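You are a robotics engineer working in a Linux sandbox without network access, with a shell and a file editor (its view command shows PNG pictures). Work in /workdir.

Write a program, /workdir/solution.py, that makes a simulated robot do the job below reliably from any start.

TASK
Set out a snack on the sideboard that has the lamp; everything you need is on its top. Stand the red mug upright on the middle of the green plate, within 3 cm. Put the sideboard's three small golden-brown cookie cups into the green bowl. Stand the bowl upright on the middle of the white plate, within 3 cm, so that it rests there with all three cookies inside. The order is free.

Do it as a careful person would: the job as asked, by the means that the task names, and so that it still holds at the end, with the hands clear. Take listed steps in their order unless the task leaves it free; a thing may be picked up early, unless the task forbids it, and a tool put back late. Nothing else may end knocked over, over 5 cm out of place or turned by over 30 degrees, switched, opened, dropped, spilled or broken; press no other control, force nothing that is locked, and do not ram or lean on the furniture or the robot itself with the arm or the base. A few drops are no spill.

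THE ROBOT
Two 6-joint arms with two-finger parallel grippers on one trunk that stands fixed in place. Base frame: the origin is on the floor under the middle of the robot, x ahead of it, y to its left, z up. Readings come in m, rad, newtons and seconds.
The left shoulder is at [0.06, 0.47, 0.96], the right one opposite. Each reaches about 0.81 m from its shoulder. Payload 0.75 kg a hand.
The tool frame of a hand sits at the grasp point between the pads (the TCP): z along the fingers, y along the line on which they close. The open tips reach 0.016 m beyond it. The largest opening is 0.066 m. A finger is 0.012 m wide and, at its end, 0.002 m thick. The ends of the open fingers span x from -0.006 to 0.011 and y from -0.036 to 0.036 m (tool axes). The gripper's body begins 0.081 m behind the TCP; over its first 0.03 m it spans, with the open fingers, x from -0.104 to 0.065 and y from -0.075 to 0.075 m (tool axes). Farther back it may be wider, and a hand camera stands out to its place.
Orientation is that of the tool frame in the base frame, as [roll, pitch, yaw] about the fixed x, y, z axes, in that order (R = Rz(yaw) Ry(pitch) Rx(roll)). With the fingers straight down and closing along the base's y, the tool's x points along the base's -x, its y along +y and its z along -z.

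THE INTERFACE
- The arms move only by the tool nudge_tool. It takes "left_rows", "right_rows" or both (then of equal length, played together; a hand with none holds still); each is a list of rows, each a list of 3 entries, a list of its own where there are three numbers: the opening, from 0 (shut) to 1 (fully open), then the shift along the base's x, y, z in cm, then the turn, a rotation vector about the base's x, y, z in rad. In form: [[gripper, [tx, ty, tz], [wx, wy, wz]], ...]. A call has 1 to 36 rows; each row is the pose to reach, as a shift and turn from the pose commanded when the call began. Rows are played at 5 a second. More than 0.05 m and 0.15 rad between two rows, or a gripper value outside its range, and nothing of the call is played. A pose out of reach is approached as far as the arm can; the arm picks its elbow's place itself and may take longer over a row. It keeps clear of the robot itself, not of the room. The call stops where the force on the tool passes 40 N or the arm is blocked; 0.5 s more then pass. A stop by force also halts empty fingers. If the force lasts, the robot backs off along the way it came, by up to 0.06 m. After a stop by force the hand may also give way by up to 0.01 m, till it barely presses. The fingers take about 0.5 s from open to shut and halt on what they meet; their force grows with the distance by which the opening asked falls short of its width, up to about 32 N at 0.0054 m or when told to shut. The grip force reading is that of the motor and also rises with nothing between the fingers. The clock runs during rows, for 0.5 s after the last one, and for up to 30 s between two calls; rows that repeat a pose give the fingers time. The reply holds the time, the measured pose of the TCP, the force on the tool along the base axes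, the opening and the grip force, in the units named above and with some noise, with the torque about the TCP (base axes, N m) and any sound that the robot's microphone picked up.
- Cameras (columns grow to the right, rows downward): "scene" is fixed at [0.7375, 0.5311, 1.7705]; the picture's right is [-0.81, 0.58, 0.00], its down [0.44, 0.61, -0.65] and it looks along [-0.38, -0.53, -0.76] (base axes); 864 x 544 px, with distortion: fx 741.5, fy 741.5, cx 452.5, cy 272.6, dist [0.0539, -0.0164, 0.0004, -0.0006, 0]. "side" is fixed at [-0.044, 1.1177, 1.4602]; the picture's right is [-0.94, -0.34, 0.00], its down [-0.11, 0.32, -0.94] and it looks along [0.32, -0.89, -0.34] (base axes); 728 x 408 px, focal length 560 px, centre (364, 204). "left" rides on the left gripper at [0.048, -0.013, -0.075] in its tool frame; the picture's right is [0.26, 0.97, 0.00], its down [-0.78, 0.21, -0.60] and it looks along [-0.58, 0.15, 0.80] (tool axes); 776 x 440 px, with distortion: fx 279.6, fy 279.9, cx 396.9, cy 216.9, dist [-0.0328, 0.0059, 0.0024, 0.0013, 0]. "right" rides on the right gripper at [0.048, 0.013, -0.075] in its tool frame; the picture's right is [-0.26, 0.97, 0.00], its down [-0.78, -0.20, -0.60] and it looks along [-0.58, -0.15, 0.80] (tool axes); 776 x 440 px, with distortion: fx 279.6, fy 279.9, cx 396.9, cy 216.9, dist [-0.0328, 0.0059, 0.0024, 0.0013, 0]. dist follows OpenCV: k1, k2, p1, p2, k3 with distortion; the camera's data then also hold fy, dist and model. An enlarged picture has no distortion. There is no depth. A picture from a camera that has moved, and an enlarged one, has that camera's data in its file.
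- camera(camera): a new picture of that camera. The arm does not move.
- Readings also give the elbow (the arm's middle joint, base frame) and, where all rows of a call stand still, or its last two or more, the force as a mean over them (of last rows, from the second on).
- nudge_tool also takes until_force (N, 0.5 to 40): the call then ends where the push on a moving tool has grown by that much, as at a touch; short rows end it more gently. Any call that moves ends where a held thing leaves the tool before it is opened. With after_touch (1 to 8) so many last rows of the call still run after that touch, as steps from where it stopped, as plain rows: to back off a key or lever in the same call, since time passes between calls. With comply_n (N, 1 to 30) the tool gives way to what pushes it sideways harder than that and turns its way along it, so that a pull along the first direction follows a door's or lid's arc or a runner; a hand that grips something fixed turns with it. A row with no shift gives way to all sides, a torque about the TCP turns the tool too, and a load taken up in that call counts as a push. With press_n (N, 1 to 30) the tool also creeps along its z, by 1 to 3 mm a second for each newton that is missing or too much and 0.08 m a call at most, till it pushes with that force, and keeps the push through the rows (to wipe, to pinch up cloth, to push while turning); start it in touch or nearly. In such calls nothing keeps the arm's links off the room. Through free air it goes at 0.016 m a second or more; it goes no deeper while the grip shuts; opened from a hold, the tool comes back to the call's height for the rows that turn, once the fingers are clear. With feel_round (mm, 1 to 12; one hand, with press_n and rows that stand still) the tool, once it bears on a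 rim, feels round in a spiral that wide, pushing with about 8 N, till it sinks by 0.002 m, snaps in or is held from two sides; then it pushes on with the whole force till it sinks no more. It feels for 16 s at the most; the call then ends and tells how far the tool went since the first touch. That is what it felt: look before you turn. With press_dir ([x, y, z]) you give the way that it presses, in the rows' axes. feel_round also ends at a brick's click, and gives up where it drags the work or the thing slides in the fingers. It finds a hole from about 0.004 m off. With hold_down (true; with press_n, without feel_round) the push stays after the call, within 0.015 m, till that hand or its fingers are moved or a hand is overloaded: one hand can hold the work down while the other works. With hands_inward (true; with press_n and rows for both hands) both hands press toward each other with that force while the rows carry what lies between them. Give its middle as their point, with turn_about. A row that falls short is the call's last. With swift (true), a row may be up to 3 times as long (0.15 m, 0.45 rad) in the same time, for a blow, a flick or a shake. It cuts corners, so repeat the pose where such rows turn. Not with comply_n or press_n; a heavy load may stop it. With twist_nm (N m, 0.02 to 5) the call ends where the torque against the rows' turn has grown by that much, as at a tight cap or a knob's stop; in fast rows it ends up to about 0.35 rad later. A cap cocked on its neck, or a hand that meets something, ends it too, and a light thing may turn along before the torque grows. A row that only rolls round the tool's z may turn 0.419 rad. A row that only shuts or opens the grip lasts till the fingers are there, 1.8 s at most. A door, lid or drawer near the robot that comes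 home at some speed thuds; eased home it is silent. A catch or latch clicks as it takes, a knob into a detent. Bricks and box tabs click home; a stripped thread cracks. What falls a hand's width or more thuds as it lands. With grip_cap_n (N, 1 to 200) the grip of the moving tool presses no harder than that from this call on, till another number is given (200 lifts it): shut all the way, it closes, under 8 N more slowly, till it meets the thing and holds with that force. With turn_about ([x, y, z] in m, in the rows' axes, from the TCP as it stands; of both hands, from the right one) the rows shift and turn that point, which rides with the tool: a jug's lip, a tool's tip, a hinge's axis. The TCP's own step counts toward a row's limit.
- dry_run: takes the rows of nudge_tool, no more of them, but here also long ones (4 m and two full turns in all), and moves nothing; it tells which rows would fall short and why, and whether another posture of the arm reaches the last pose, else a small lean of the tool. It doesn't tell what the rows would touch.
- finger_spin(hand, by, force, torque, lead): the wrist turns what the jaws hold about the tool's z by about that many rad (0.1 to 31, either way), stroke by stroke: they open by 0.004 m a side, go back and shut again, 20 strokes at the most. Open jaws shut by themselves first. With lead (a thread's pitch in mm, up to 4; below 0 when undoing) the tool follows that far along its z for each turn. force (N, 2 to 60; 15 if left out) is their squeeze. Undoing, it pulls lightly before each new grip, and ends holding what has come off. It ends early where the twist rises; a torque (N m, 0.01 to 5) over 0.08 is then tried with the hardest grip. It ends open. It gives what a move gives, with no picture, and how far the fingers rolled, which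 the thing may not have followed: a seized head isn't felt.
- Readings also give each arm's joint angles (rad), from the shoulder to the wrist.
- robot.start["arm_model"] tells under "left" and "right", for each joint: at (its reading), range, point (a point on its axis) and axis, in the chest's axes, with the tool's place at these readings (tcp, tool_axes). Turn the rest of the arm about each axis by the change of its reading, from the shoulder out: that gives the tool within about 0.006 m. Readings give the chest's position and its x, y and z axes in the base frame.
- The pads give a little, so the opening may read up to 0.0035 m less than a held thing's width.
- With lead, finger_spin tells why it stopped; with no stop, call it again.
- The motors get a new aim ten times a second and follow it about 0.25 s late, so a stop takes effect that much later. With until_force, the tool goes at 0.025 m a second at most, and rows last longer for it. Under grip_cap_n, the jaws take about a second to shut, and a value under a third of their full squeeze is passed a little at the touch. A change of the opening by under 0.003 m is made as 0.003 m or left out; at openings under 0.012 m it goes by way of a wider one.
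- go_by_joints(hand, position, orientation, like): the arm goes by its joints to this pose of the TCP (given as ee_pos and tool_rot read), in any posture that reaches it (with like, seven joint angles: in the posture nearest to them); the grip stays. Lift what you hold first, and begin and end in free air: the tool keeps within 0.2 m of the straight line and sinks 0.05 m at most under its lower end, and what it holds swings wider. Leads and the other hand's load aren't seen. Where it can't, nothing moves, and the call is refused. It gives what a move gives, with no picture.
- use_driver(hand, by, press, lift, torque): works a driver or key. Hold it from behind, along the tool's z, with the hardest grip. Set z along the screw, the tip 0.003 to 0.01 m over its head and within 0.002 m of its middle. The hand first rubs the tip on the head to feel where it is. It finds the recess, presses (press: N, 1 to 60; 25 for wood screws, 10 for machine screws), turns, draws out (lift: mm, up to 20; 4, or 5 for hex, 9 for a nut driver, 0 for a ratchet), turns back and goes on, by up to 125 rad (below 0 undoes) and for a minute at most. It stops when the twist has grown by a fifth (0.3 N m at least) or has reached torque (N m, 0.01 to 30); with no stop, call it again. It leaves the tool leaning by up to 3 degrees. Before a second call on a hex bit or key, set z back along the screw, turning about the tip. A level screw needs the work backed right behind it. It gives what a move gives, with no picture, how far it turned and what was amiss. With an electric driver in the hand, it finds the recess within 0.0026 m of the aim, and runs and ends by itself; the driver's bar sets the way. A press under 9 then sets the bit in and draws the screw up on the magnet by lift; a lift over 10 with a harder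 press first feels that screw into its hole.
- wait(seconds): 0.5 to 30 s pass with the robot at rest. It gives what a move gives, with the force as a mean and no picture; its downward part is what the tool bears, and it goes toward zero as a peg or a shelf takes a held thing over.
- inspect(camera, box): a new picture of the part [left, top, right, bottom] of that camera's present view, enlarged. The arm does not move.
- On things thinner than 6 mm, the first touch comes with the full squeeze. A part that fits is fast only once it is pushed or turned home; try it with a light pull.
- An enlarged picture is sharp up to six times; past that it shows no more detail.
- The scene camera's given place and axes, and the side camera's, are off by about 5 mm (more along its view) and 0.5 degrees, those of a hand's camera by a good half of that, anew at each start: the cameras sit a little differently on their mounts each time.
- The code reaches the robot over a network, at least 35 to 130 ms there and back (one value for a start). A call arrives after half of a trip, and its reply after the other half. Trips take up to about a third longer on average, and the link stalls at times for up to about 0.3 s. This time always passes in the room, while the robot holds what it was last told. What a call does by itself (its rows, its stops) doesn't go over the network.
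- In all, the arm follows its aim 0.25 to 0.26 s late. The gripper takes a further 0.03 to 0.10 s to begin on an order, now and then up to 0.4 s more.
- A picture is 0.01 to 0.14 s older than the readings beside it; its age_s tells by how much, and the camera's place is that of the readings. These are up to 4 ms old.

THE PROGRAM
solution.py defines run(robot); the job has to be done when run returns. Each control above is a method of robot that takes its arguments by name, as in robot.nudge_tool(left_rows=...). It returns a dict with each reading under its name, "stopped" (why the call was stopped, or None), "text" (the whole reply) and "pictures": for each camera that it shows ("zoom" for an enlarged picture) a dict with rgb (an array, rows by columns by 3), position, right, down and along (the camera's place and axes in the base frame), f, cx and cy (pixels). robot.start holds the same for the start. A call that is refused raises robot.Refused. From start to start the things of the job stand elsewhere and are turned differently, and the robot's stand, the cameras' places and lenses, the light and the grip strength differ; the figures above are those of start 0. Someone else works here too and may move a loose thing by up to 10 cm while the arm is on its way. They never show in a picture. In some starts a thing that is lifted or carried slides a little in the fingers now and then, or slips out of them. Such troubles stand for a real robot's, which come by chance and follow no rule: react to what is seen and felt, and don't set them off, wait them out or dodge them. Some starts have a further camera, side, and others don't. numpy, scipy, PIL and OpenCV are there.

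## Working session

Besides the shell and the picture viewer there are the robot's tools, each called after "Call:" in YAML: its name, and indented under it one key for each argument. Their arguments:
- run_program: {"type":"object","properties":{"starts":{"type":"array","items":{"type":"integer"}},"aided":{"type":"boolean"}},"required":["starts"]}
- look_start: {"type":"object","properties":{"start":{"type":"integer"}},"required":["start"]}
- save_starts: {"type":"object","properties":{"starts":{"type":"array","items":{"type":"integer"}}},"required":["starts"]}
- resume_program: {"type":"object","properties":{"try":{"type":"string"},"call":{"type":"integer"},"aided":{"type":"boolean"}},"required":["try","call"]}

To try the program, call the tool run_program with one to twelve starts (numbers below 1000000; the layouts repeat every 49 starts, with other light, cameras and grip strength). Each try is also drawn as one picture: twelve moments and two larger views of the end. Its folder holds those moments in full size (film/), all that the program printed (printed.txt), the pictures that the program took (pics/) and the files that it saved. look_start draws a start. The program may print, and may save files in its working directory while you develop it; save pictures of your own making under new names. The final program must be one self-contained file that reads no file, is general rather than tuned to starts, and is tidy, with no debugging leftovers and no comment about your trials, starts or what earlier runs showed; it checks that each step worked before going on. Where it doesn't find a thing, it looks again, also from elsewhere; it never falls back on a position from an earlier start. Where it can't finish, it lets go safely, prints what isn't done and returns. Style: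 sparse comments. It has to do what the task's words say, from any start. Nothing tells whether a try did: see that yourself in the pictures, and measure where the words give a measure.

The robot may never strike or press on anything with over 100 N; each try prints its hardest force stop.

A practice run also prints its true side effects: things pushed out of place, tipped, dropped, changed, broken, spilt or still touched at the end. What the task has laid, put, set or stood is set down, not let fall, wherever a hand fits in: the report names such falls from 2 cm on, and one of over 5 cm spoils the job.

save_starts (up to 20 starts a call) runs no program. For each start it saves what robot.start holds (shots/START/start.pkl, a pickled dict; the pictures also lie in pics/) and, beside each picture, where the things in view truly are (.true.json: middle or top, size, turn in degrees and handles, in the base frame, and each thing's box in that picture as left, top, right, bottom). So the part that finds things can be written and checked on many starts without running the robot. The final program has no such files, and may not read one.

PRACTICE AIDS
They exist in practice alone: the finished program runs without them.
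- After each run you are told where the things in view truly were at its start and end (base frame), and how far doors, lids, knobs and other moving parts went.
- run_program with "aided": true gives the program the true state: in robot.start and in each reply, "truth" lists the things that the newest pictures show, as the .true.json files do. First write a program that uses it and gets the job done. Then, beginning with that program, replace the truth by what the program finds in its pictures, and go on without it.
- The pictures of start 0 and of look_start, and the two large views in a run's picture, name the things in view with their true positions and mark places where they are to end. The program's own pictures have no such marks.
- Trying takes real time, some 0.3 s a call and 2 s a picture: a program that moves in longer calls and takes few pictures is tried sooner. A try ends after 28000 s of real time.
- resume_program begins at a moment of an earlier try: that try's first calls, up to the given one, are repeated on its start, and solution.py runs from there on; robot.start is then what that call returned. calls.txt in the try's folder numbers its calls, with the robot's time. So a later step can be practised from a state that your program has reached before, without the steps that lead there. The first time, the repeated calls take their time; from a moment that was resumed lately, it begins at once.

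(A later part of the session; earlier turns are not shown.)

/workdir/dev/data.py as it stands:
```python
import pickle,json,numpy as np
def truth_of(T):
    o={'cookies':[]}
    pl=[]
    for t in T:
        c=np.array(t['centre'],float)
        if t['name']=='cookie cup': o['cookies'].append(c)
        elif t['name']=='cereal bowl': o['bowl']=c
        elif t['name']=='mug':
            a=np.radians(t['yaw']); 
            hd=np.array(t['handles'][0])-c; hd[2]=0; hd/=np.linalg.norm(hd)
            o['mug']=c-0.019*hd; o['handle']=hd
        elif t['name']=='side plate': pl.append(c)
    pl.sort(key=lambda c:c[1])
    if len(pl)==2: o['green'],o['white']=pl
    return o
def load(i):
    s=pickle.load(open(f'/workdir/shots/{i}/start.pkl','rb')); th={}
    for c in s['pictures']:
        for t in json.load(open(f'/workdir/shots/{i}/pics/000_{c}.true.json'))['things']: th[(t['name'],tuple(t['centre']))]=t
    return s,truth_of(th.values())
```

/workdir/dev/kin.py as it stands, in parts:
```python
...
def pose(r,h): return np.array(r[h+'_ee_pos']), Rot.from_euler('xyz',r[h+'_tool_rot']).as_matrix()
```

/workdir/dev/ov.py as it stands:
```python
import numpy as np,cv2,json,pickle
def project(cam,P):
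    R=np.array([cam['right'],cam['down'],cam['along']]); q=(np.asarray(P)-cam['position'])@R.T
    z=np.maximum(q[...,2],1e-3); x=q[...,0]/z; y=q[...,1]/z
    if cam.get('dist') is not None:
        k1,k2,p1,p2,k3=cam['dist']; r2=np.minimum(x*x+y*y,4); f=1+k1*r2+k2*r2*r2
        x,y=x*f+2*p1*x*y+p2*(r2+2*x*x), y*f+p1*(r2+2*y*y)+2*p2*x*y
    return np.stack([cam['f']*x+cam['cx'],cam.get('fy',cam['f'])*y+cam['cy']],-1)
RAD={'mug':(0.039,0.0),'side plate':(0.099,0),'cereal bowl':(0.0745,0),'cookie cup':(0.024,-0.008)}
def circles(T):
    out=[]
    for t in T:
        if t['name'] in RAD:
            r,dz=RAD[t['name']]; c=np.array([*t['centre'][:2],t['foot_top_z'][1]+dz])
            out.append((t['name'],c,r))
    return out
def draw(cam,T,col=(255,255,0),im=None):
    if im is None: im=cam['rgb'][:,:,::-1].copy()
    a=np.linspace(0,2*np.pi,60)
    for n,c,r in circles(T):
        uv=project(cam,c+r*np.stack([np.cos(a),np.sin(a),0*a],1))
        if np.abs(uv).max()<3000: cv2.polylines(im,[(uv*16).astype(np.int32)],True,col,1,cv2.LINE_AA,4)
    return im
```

View /workdir/dev/s0.png

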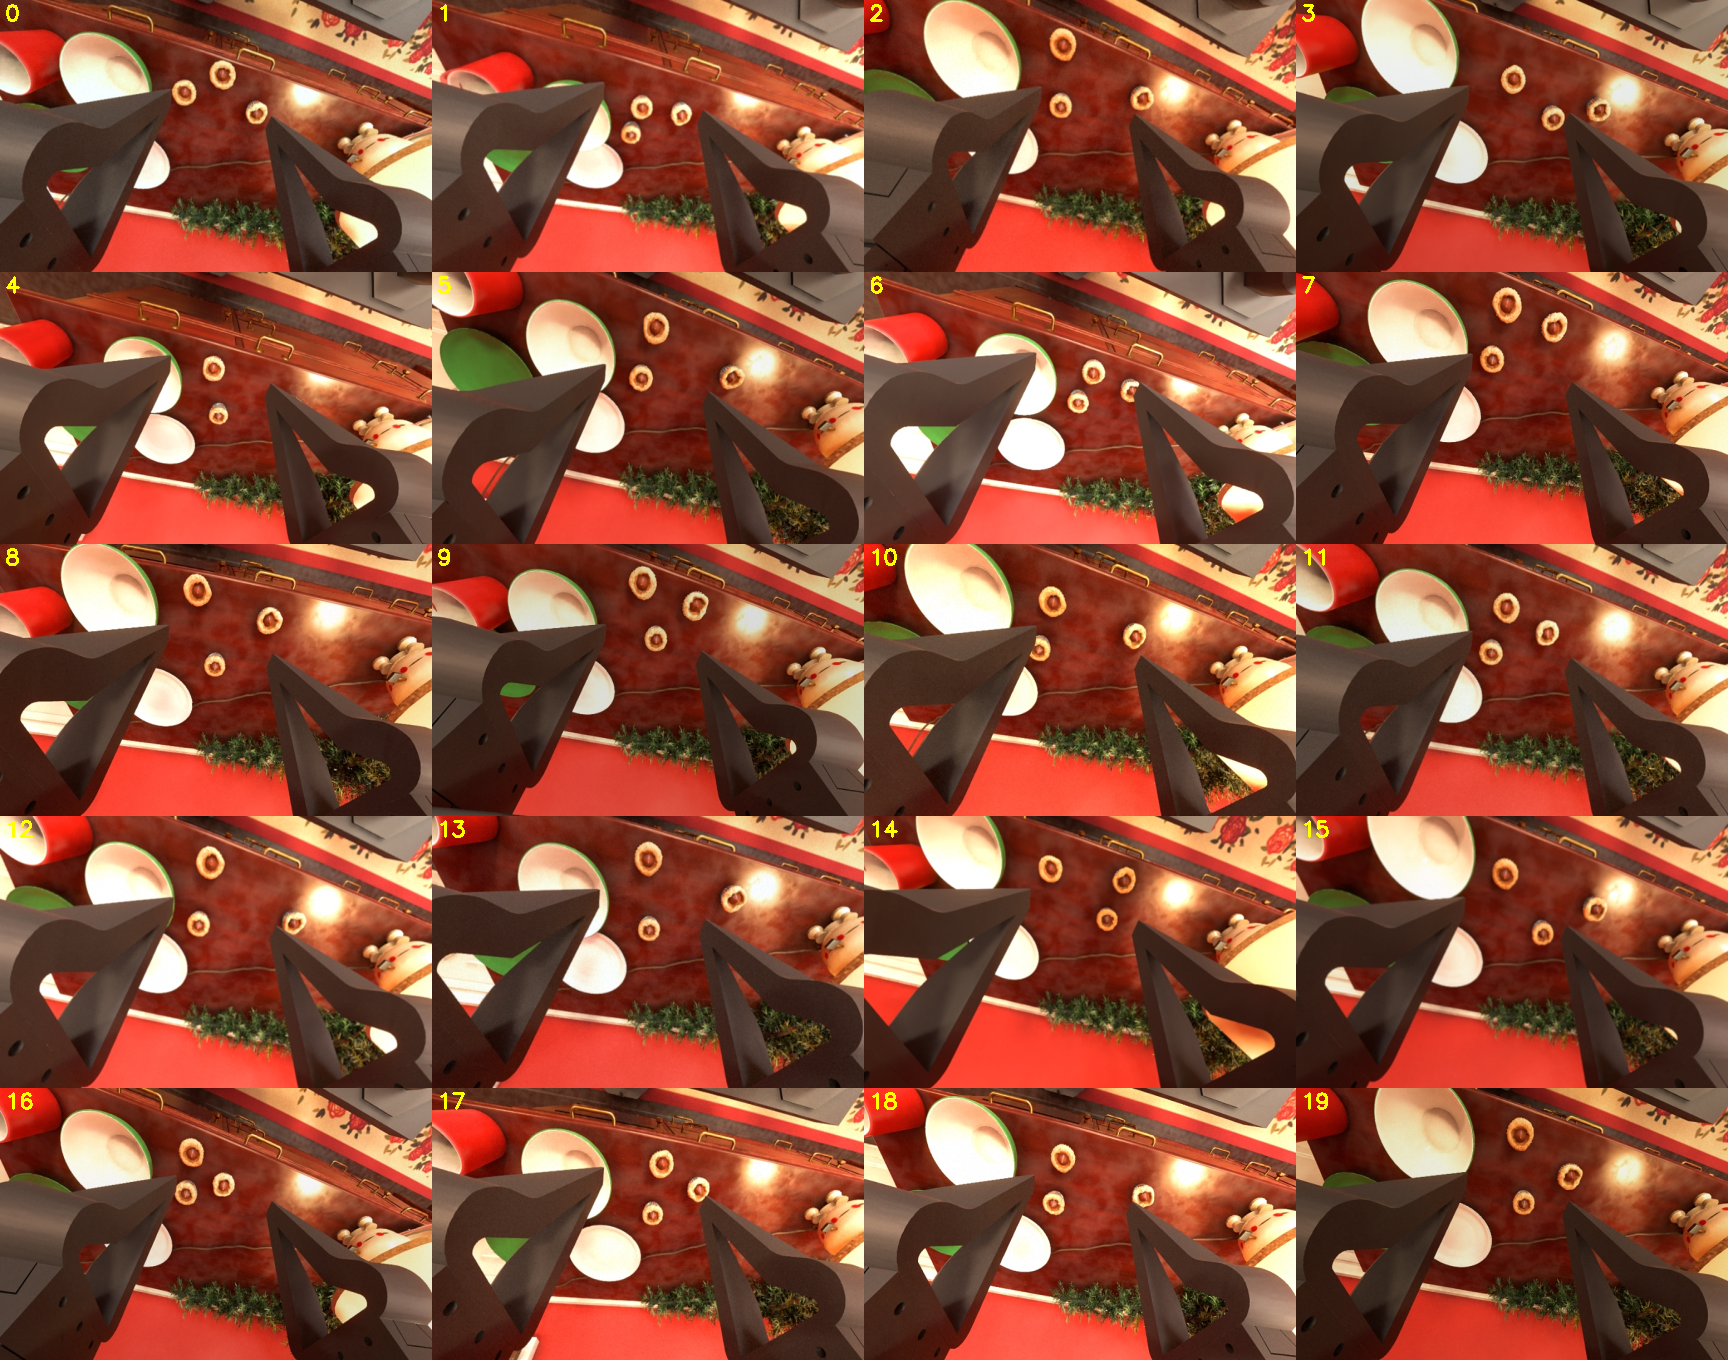

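View /workdir/dev/s1.png

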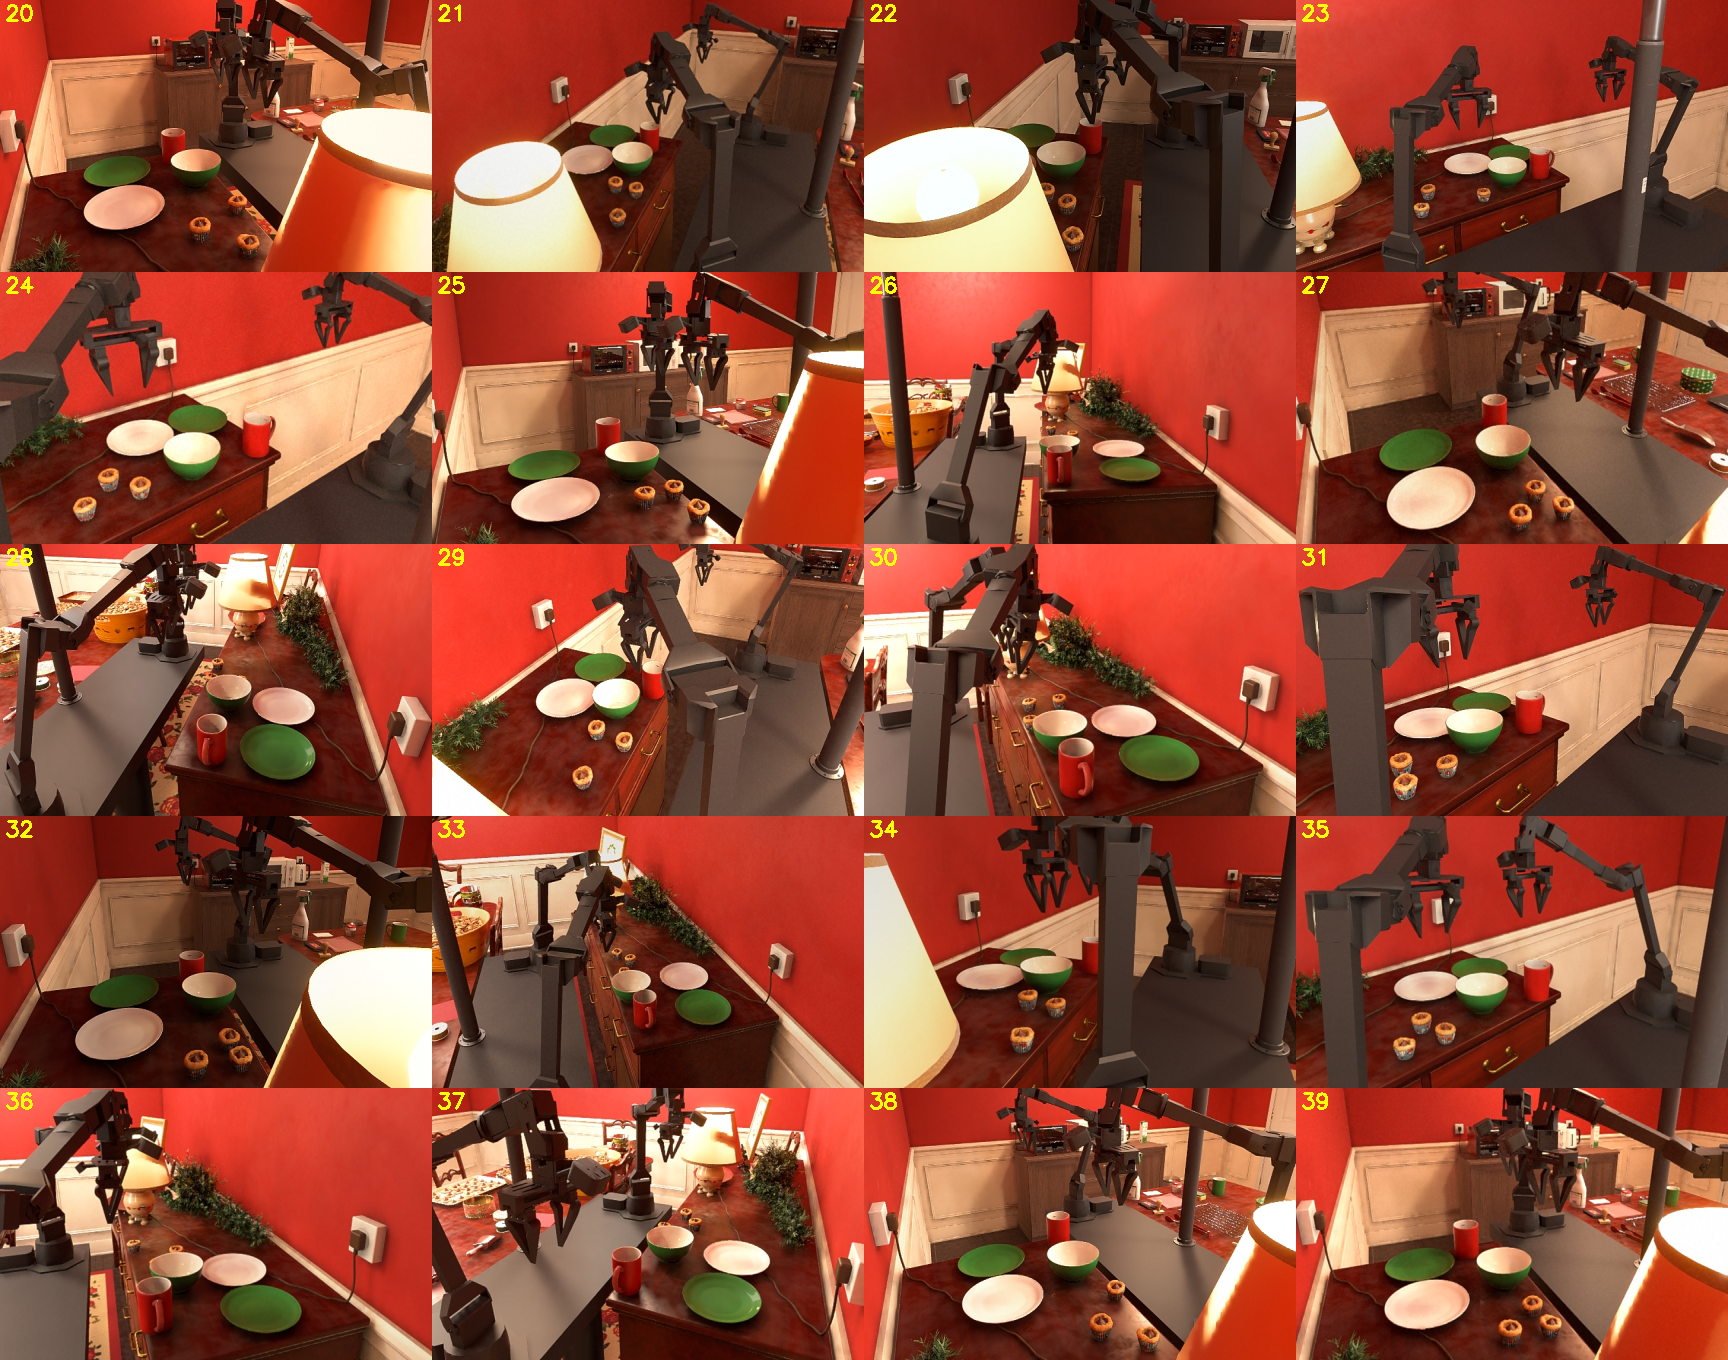

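```bash
cd /workdir; python3 - <<'E'
import sys; sys.path.insert(0,'dev')
from data import *; from kin import *; from ov import project
import cv2
np.set_printoptions(precision=3,suppress=True,linewidth=200)
ims=[]
for i in range(16):
    s,t=load(i)
    out=[]
    for h in ('left','right'):
        p,R=pose(s,h); c=s['pictures'][h]
        out+=[R.T@(c['position']-p)*1000, R.T@c['along'],R.T@c['right']]
        if h=='left' and i in (0,2,9,13,14,10):
            im=c['rgb'][:,:,::-1].copy()
            for y in (-0.033,0.033):
                for x in (-0.006,0.006,0.011):
                    for z in (0.016,0,-0.02,-0.04):
                        u=project(c,p+R@[x,y,z]); cv2.circle(im,(int(u[0]),int(u[1])),2,(255,255,0) if x<0.01 else (0,255,0),-1)
            ims.append(im)
    print(i,*out)
cv2.imwrite('dev/t.png',np.vstack([np.hstack(ims[i:i+2]) for i in range(0,6,2)]))
E
```

```text
0 [ 48.372 -12.74  -74.128] [-0.577  0.154  0.802] [ 0.258  0.966 -0.   ] [ 48.778  13.088 -74.   ] [-0.577 -0.151  0.803] [-0.253  0.967 -0.   ]
1 [ 48.05  -12.515 -74.311] [-0.576  0.154  0.803] [ 0.256  0.967 -0.001] [ 47.493  13.495 -73.716] [-0.576 -0.152  0.803] [-0.257  0.966 -0.001]
2 [ 48.423 -12.836 -74.172] [-0.577  0.154  0.802] [ 0.256  0.967 -0.002] [ 48.998  13.091 -74.302] [-0.578 -0.153  0.802] [-0.257  0.966 -0.001]
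3 [ 48.129 -13.133 -74.381] [-0.576  0.151  0.803] [0.255 0.967 0.001] [ 48.813  12.445 -74.044] [-0.577 -0.154  0.802] [-0.257  0.967  0.001]
4 [ 48.279 -13.139 -74.675] [-0.578  0.151  0.802] [0.254 0.967 0.001] [ 48.251  11.959 -73.879] [-0.577 -0.154  0.802] [-0.256  0.967  0.001]
5 [ 48.199 -13.038 -74.279] [-0.577  0.152  0.803] [0.256 0.967 0.   ] [ 47.965  12.148 -74.247] [-0.576 -0.154  0.802] [-0.257  0.966  0.001]
6 [ 48.164 -13.189 -74.476] [-0.576  0.152  0.803] [0.256 0.967 0.   ] [ 48.275  12.354 -74.084] [-0.577 -0.155  0.802] [-0.257  0.966  0.003]
7 [ 48.549 -13.038 -74.381] [-0.576  0.154  0.803] [ 0.257  0.967 -0.001] [ 48.797  12.944 -74.129] [-0.577 -0.151  0.803] [-0.256  0.967 -0.001]
8 [ 48.266 -12.93  -74.246] [-0.577  0.152  0.802] [ 0.255  0.967 -0.   ] [ 48.775  12.098 -73.889] [-0.577 -0.153  0.802] [-0.256  0.967  0.   ]
9 [ 47.851 -12.986 -74.349] [-0.575  0.152  0.804] [ 0.255  0.967 -0.001] [ 48.463  12.058 -74.058] [-0.576 -0.154  0.803] [-0.258  0.966  0.001]
10 [ 48.279 -12.983 -74.147] [-0.577  0.151  0.803] [0.254 0.967 0.001] [ 47.623  11.75  -74.022] [-0.577 -0.153  0.802] [-0.256  0.967 -0.   ]
11 [ 48.298 -12.888 -74.05 ] [-0.577  0.153  0.802] [ 0.257  0.967 -0.   ] [ 47.878  11.954 -74.081] [-0.577 -0.153  0.803] [-0.255  0.967  0.   ]
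12 [ 47.8   -12.588 -74.405] [-0.576  0.151  0.803] [0.255 0.967 0.002] [ 47.994  13.096 -73.709] [-0.577 -0.155  0.802] [-0.257  0.966  0.002]
13 [ 48.375 -12.746 -73.871] [-0.577  0.151  0.803] [0.255 0.967 0.001] [ 47.85   11.858 -73.781] [-0.576 -0.153  0.803] [-0.256  0.967  0.001]
14 [ 48.247 -13.01  -74.116] [-0.579  0.152  0.801] [0.254 0.967 0.001] [ 47.475  12.086 -73.75 ] [-0.578 -0.153  0.802] [-0.257  0.966 -0.001]
15 [ 48.165 -12.683 -74.072] [-0.576  0.153  0.803] [0.257 0.966 0.   ] [ 47.567  13.349 -74.048] [-0.577 -0.153  0.802] [-0.256  0.967  0.001]
```

View /workdir/dev/t.png

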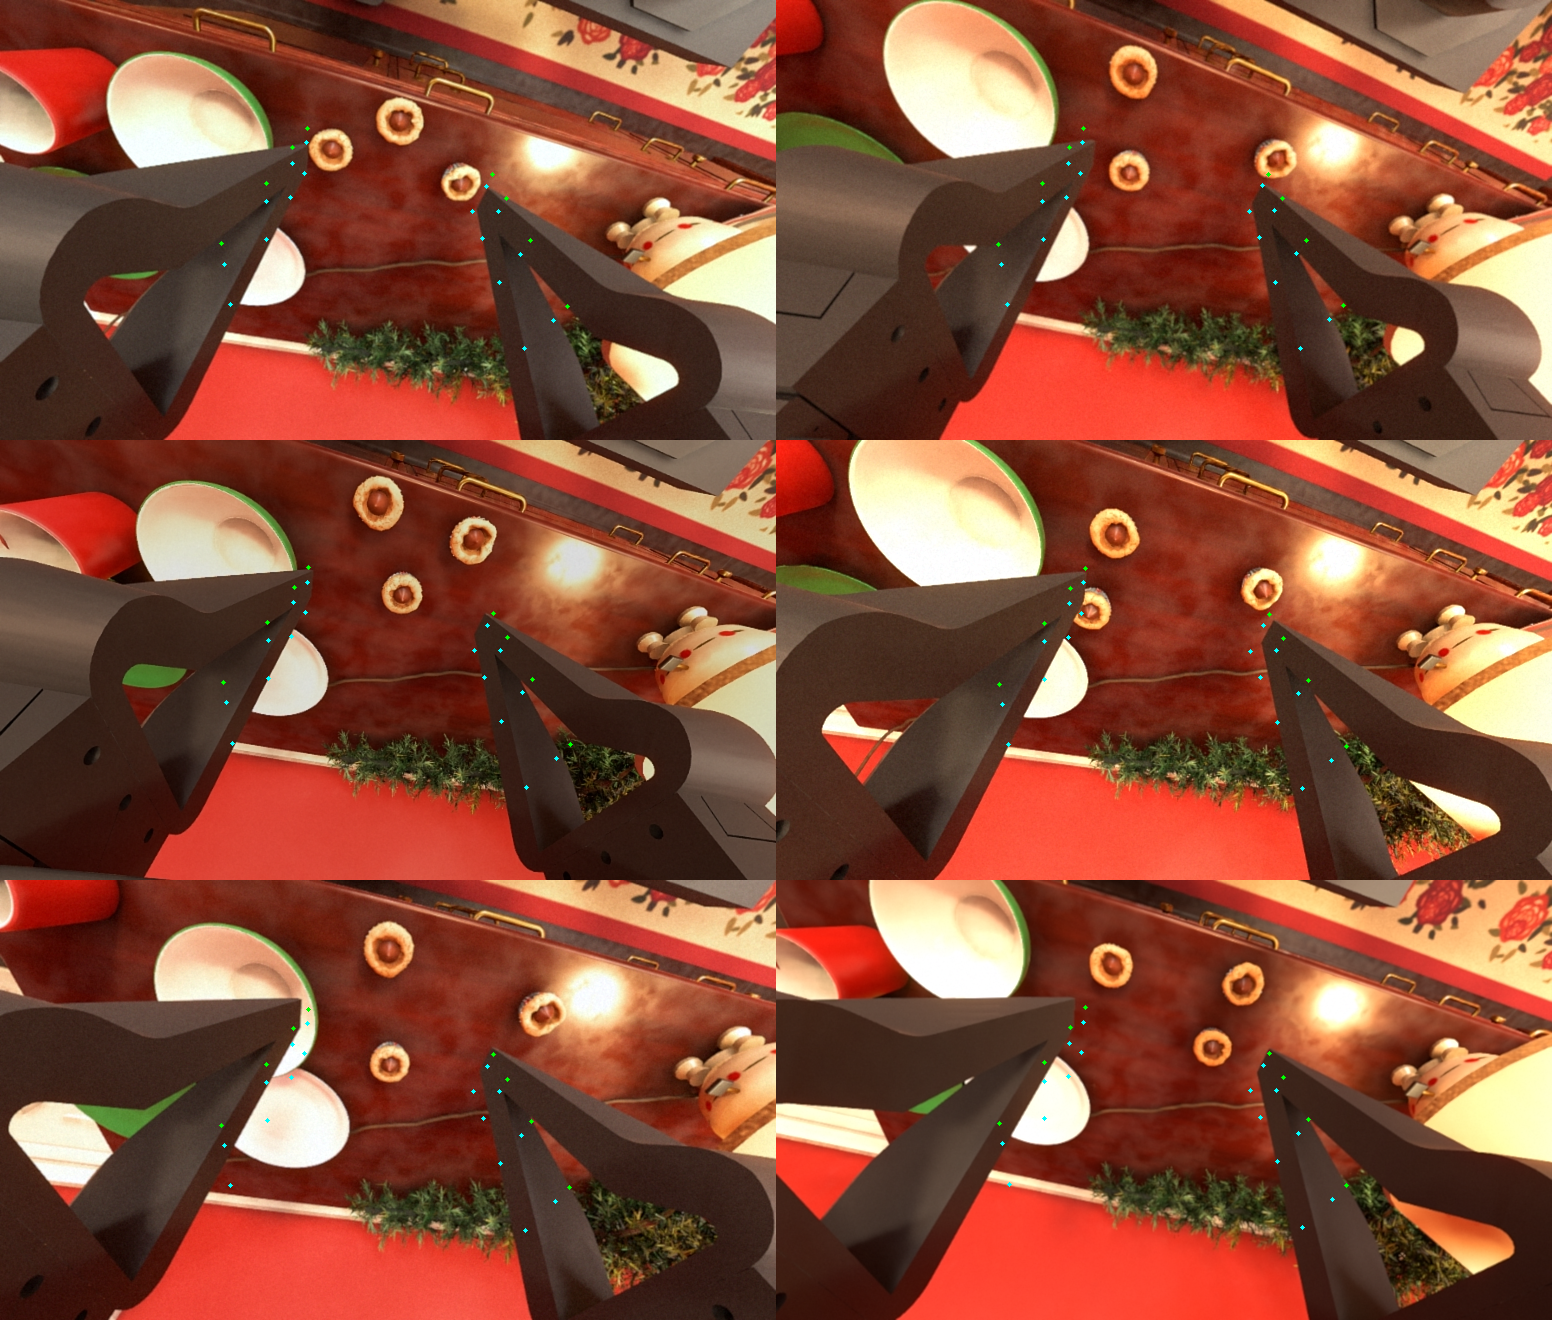

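```bash
cd /workdir; python3 - <<'E'
import cv2,numpy as np
P='runs/005_start0/pics/'
ims=[]
for f in ('009_left','090_left'):
    im=cv2.imread(P+f+'.png'); im=(255*(im/255.)**0.7).astype(np.uint8)
    im=cv2.resize(im[100:],None,fx=2.2,fy=2.2,interpolation=cv2.INTER_CUBIC)
    for x in range(0,776,50):
        cv2.line(im,(int((x+.5)*2.2),0),(int((x+.5)*2.2),im.shape[0]),(255,255,0),1); cv2.putText(im,str(x),(int(x*2.2)+3,12),0,0.45,(0,255,255))
    for y in range(100,440,50):
        cv2.line(im,(0,int((y-100+.5)*2.2)),(im.shape[1],int((y-100+.5)*2.2)),(255,255,0),1); cv2.putText(im,str(y),(2,int((y-100)*2.2)+14),0,0.45,(0,255,255))
    ims.append(im)
cv2.imwrite('dev/t.png',np.vstack(ims))
E
```

```text
(no output)
```

View /workdir/dev/t.png

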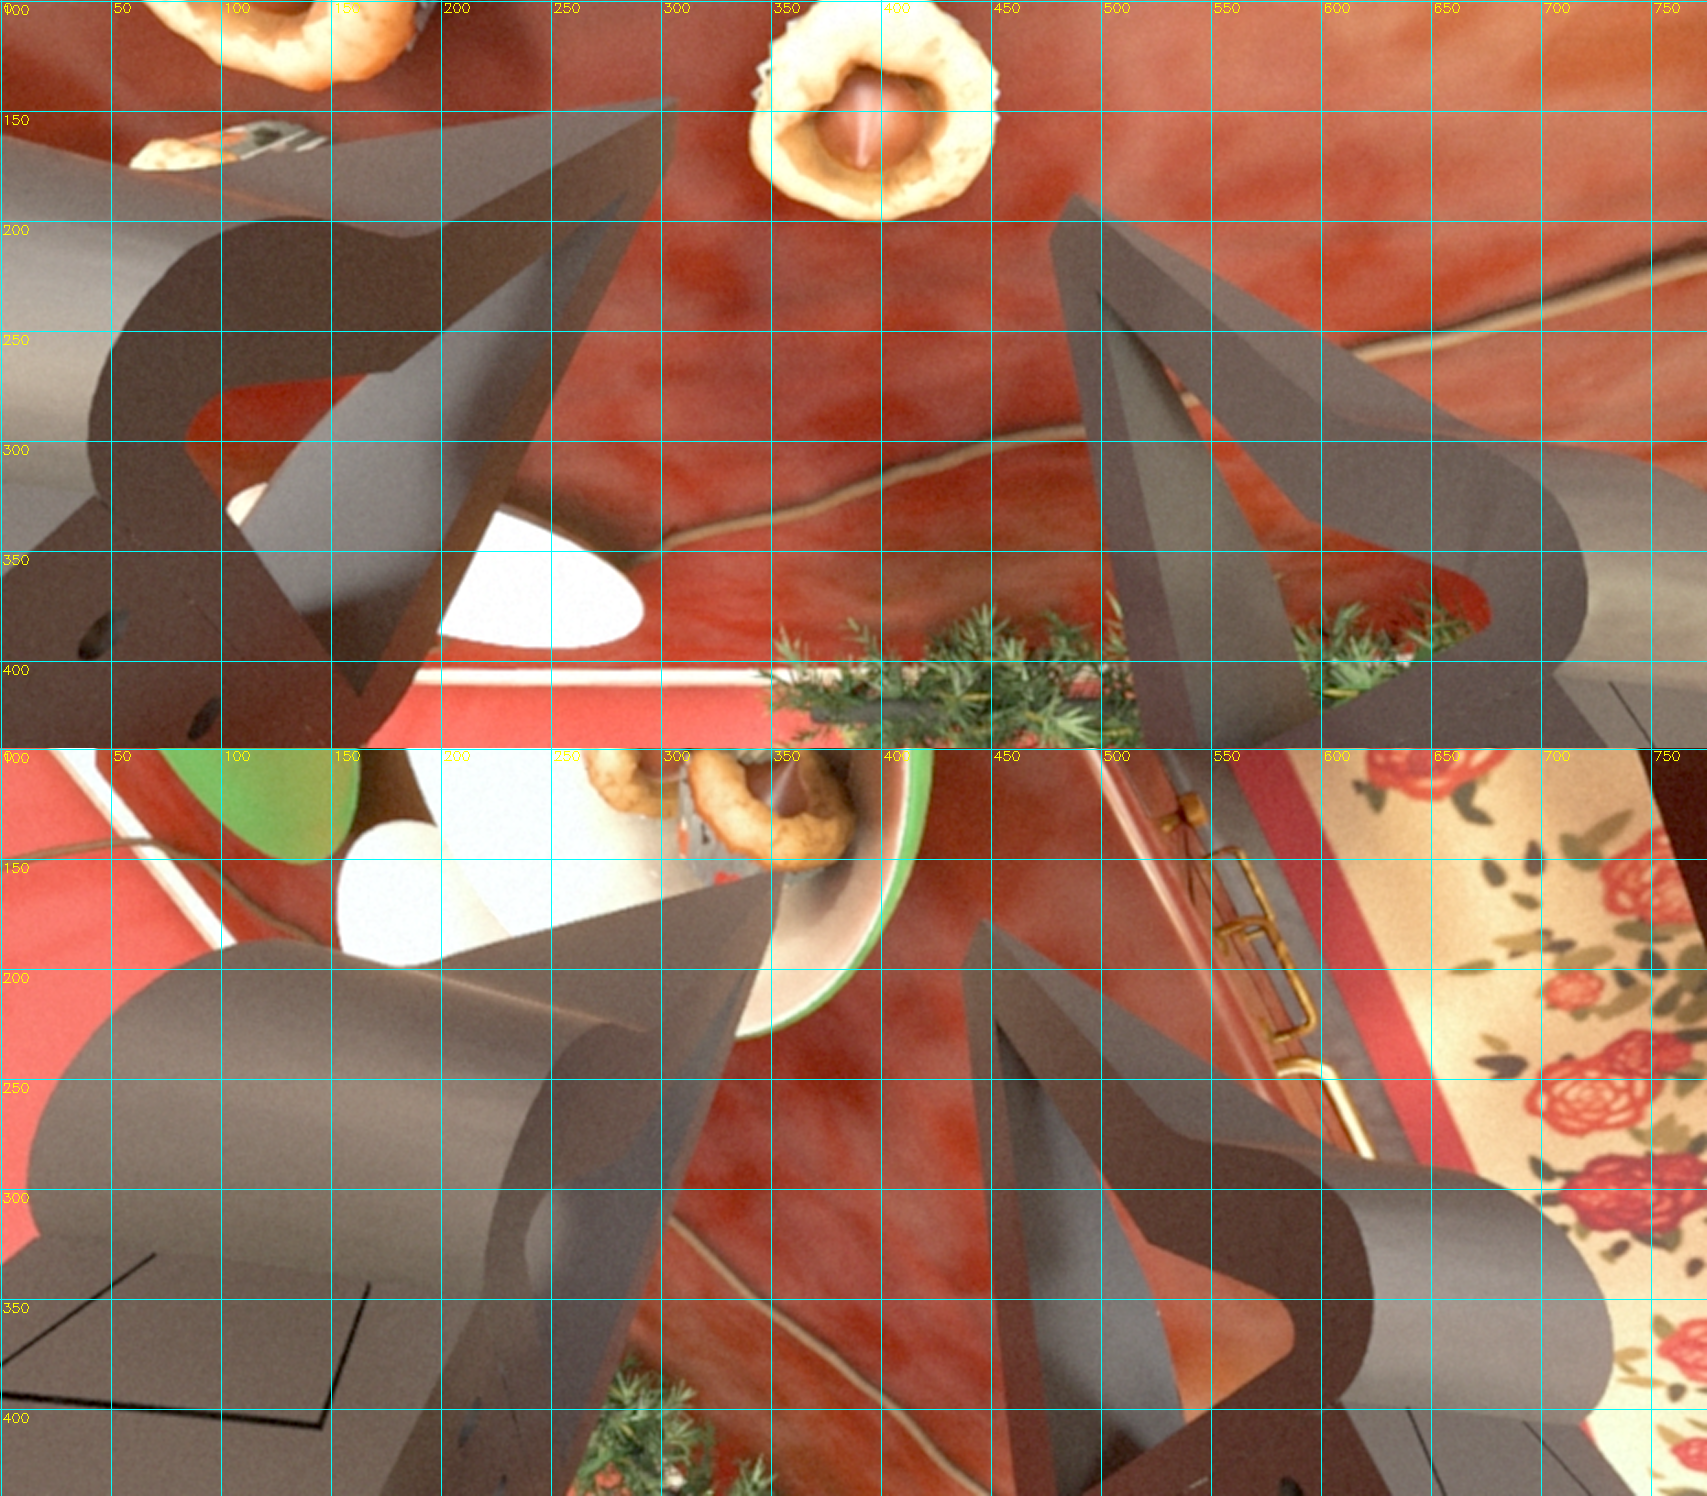

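```bash
cd /workdir; python3 - <<'E'
import sys; sys.path.insert(0,'dev')
from data import *; from kin import *; from ov import project
from scipy.optimize import least_squares
np.set_printoptions(precision=1,suppress=True,linewidth=200)
c=dict(load(0)[0]['pictures']['left'])
al=np.array([-0.5767,0.153,0.8025]); ri=np.array([0.256,0.9667,0]); al/=np.linalg.norm(al); dn=np.cross(al,ri)
c.update(position=np.array([0.0482,-0.0127,-0.0742]),along=al,right=ri,down=dn)
obs={'A':[(307,144),(354,156),(488,188),(445,178)],'B':[(306,168),(351,180),(476,208),(437,200)],'K':[(80,177),(182,199),(676,297),(577,281)],'k':[(185,207),(297,228),(608,290),(537,277)],
 'base':[(45,324),(219,343),(705,405),(608,397)]}
G=[(-1,0.0661),(-1,0.0328),(1,0.0661),(1,0.0328)]
def res(x):
    out=[]
    for i,(k,v) in enumerate(obs.items()):
        p=x[1+3*i:4+3*i]
        for (s,g),u in zip(G,v): out+=list(project(c,[p[0],s*(g/2+p[1])-x[0],p[2]])-u)
    return out
x=least_squares(res,np.r_[0,np.tile([0.005,0,0.0],5)],x_scale=0.01)
print(x.x[0]*1000,x.x[1:].reshape(-1,3)*1000,np.round(x.fun,1))
import ov
def ray(u):
    f=least_squares(lambda p:project(c,[p[0],p[1],0.0])-u,[0,0]).x; return np.r_[f,0]-c['position']
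for u,s,g in (((188,407),-1,0.0661),((225,332),-1,0.0661),((516,430),1,0.0661),((493,296),1,0.0661),((462,437),1,0.0328),((722,368),1,0.0661),((39,300),-1,0.0661),((690,310),1,0.0661)):
    d=ray(u); t=(s*g/2-x.x[0]-c['position'][1])/d[1]; print(u,(c['position']+t*d)*1000)
E
```

```text
-0.11429010456273127 [[  5.6   0.1  15.1]
 [ -3.6  -0.3  14.7]
 [ 14.8  24.1 -35.5]
 [ 17.3   4.7 -40. ]
 [ 16.9   6.9 -59.4]] [ -1.2   0.3   0.8  -0.1  -0.6  -0.    0.2  -0.4  -1.3   1.1   0.2  -0.4   0.4   0.1  -1.2  -1.2   0.1   2.    5.1   1.3 -14.5  -2.4  22.6   1.3  -0.    0.1  -1.1   0.9   2.1   0.1  -2.8  -1.6  -3.7
  -3.    1.6   3.6  -1.3   0.6  -2.9  -2.5]
(188, 407) [-11.1 -32.9 -56.7]
(225, 332) [-10.3 -32.9 -43.6]
(516, 430) [-18.8  33.2 -52.7]
(493, 296) [-11.5  33.2 -20.8]
(462, 437) [-12.7  16.5 -56.6]
(722, 368) [ 25.7  33.2 -59. ]
(39, 300) [ 26.5 -32.9 -62.6]
(690, 310) [ 27.7  33.2 -52.4]
```

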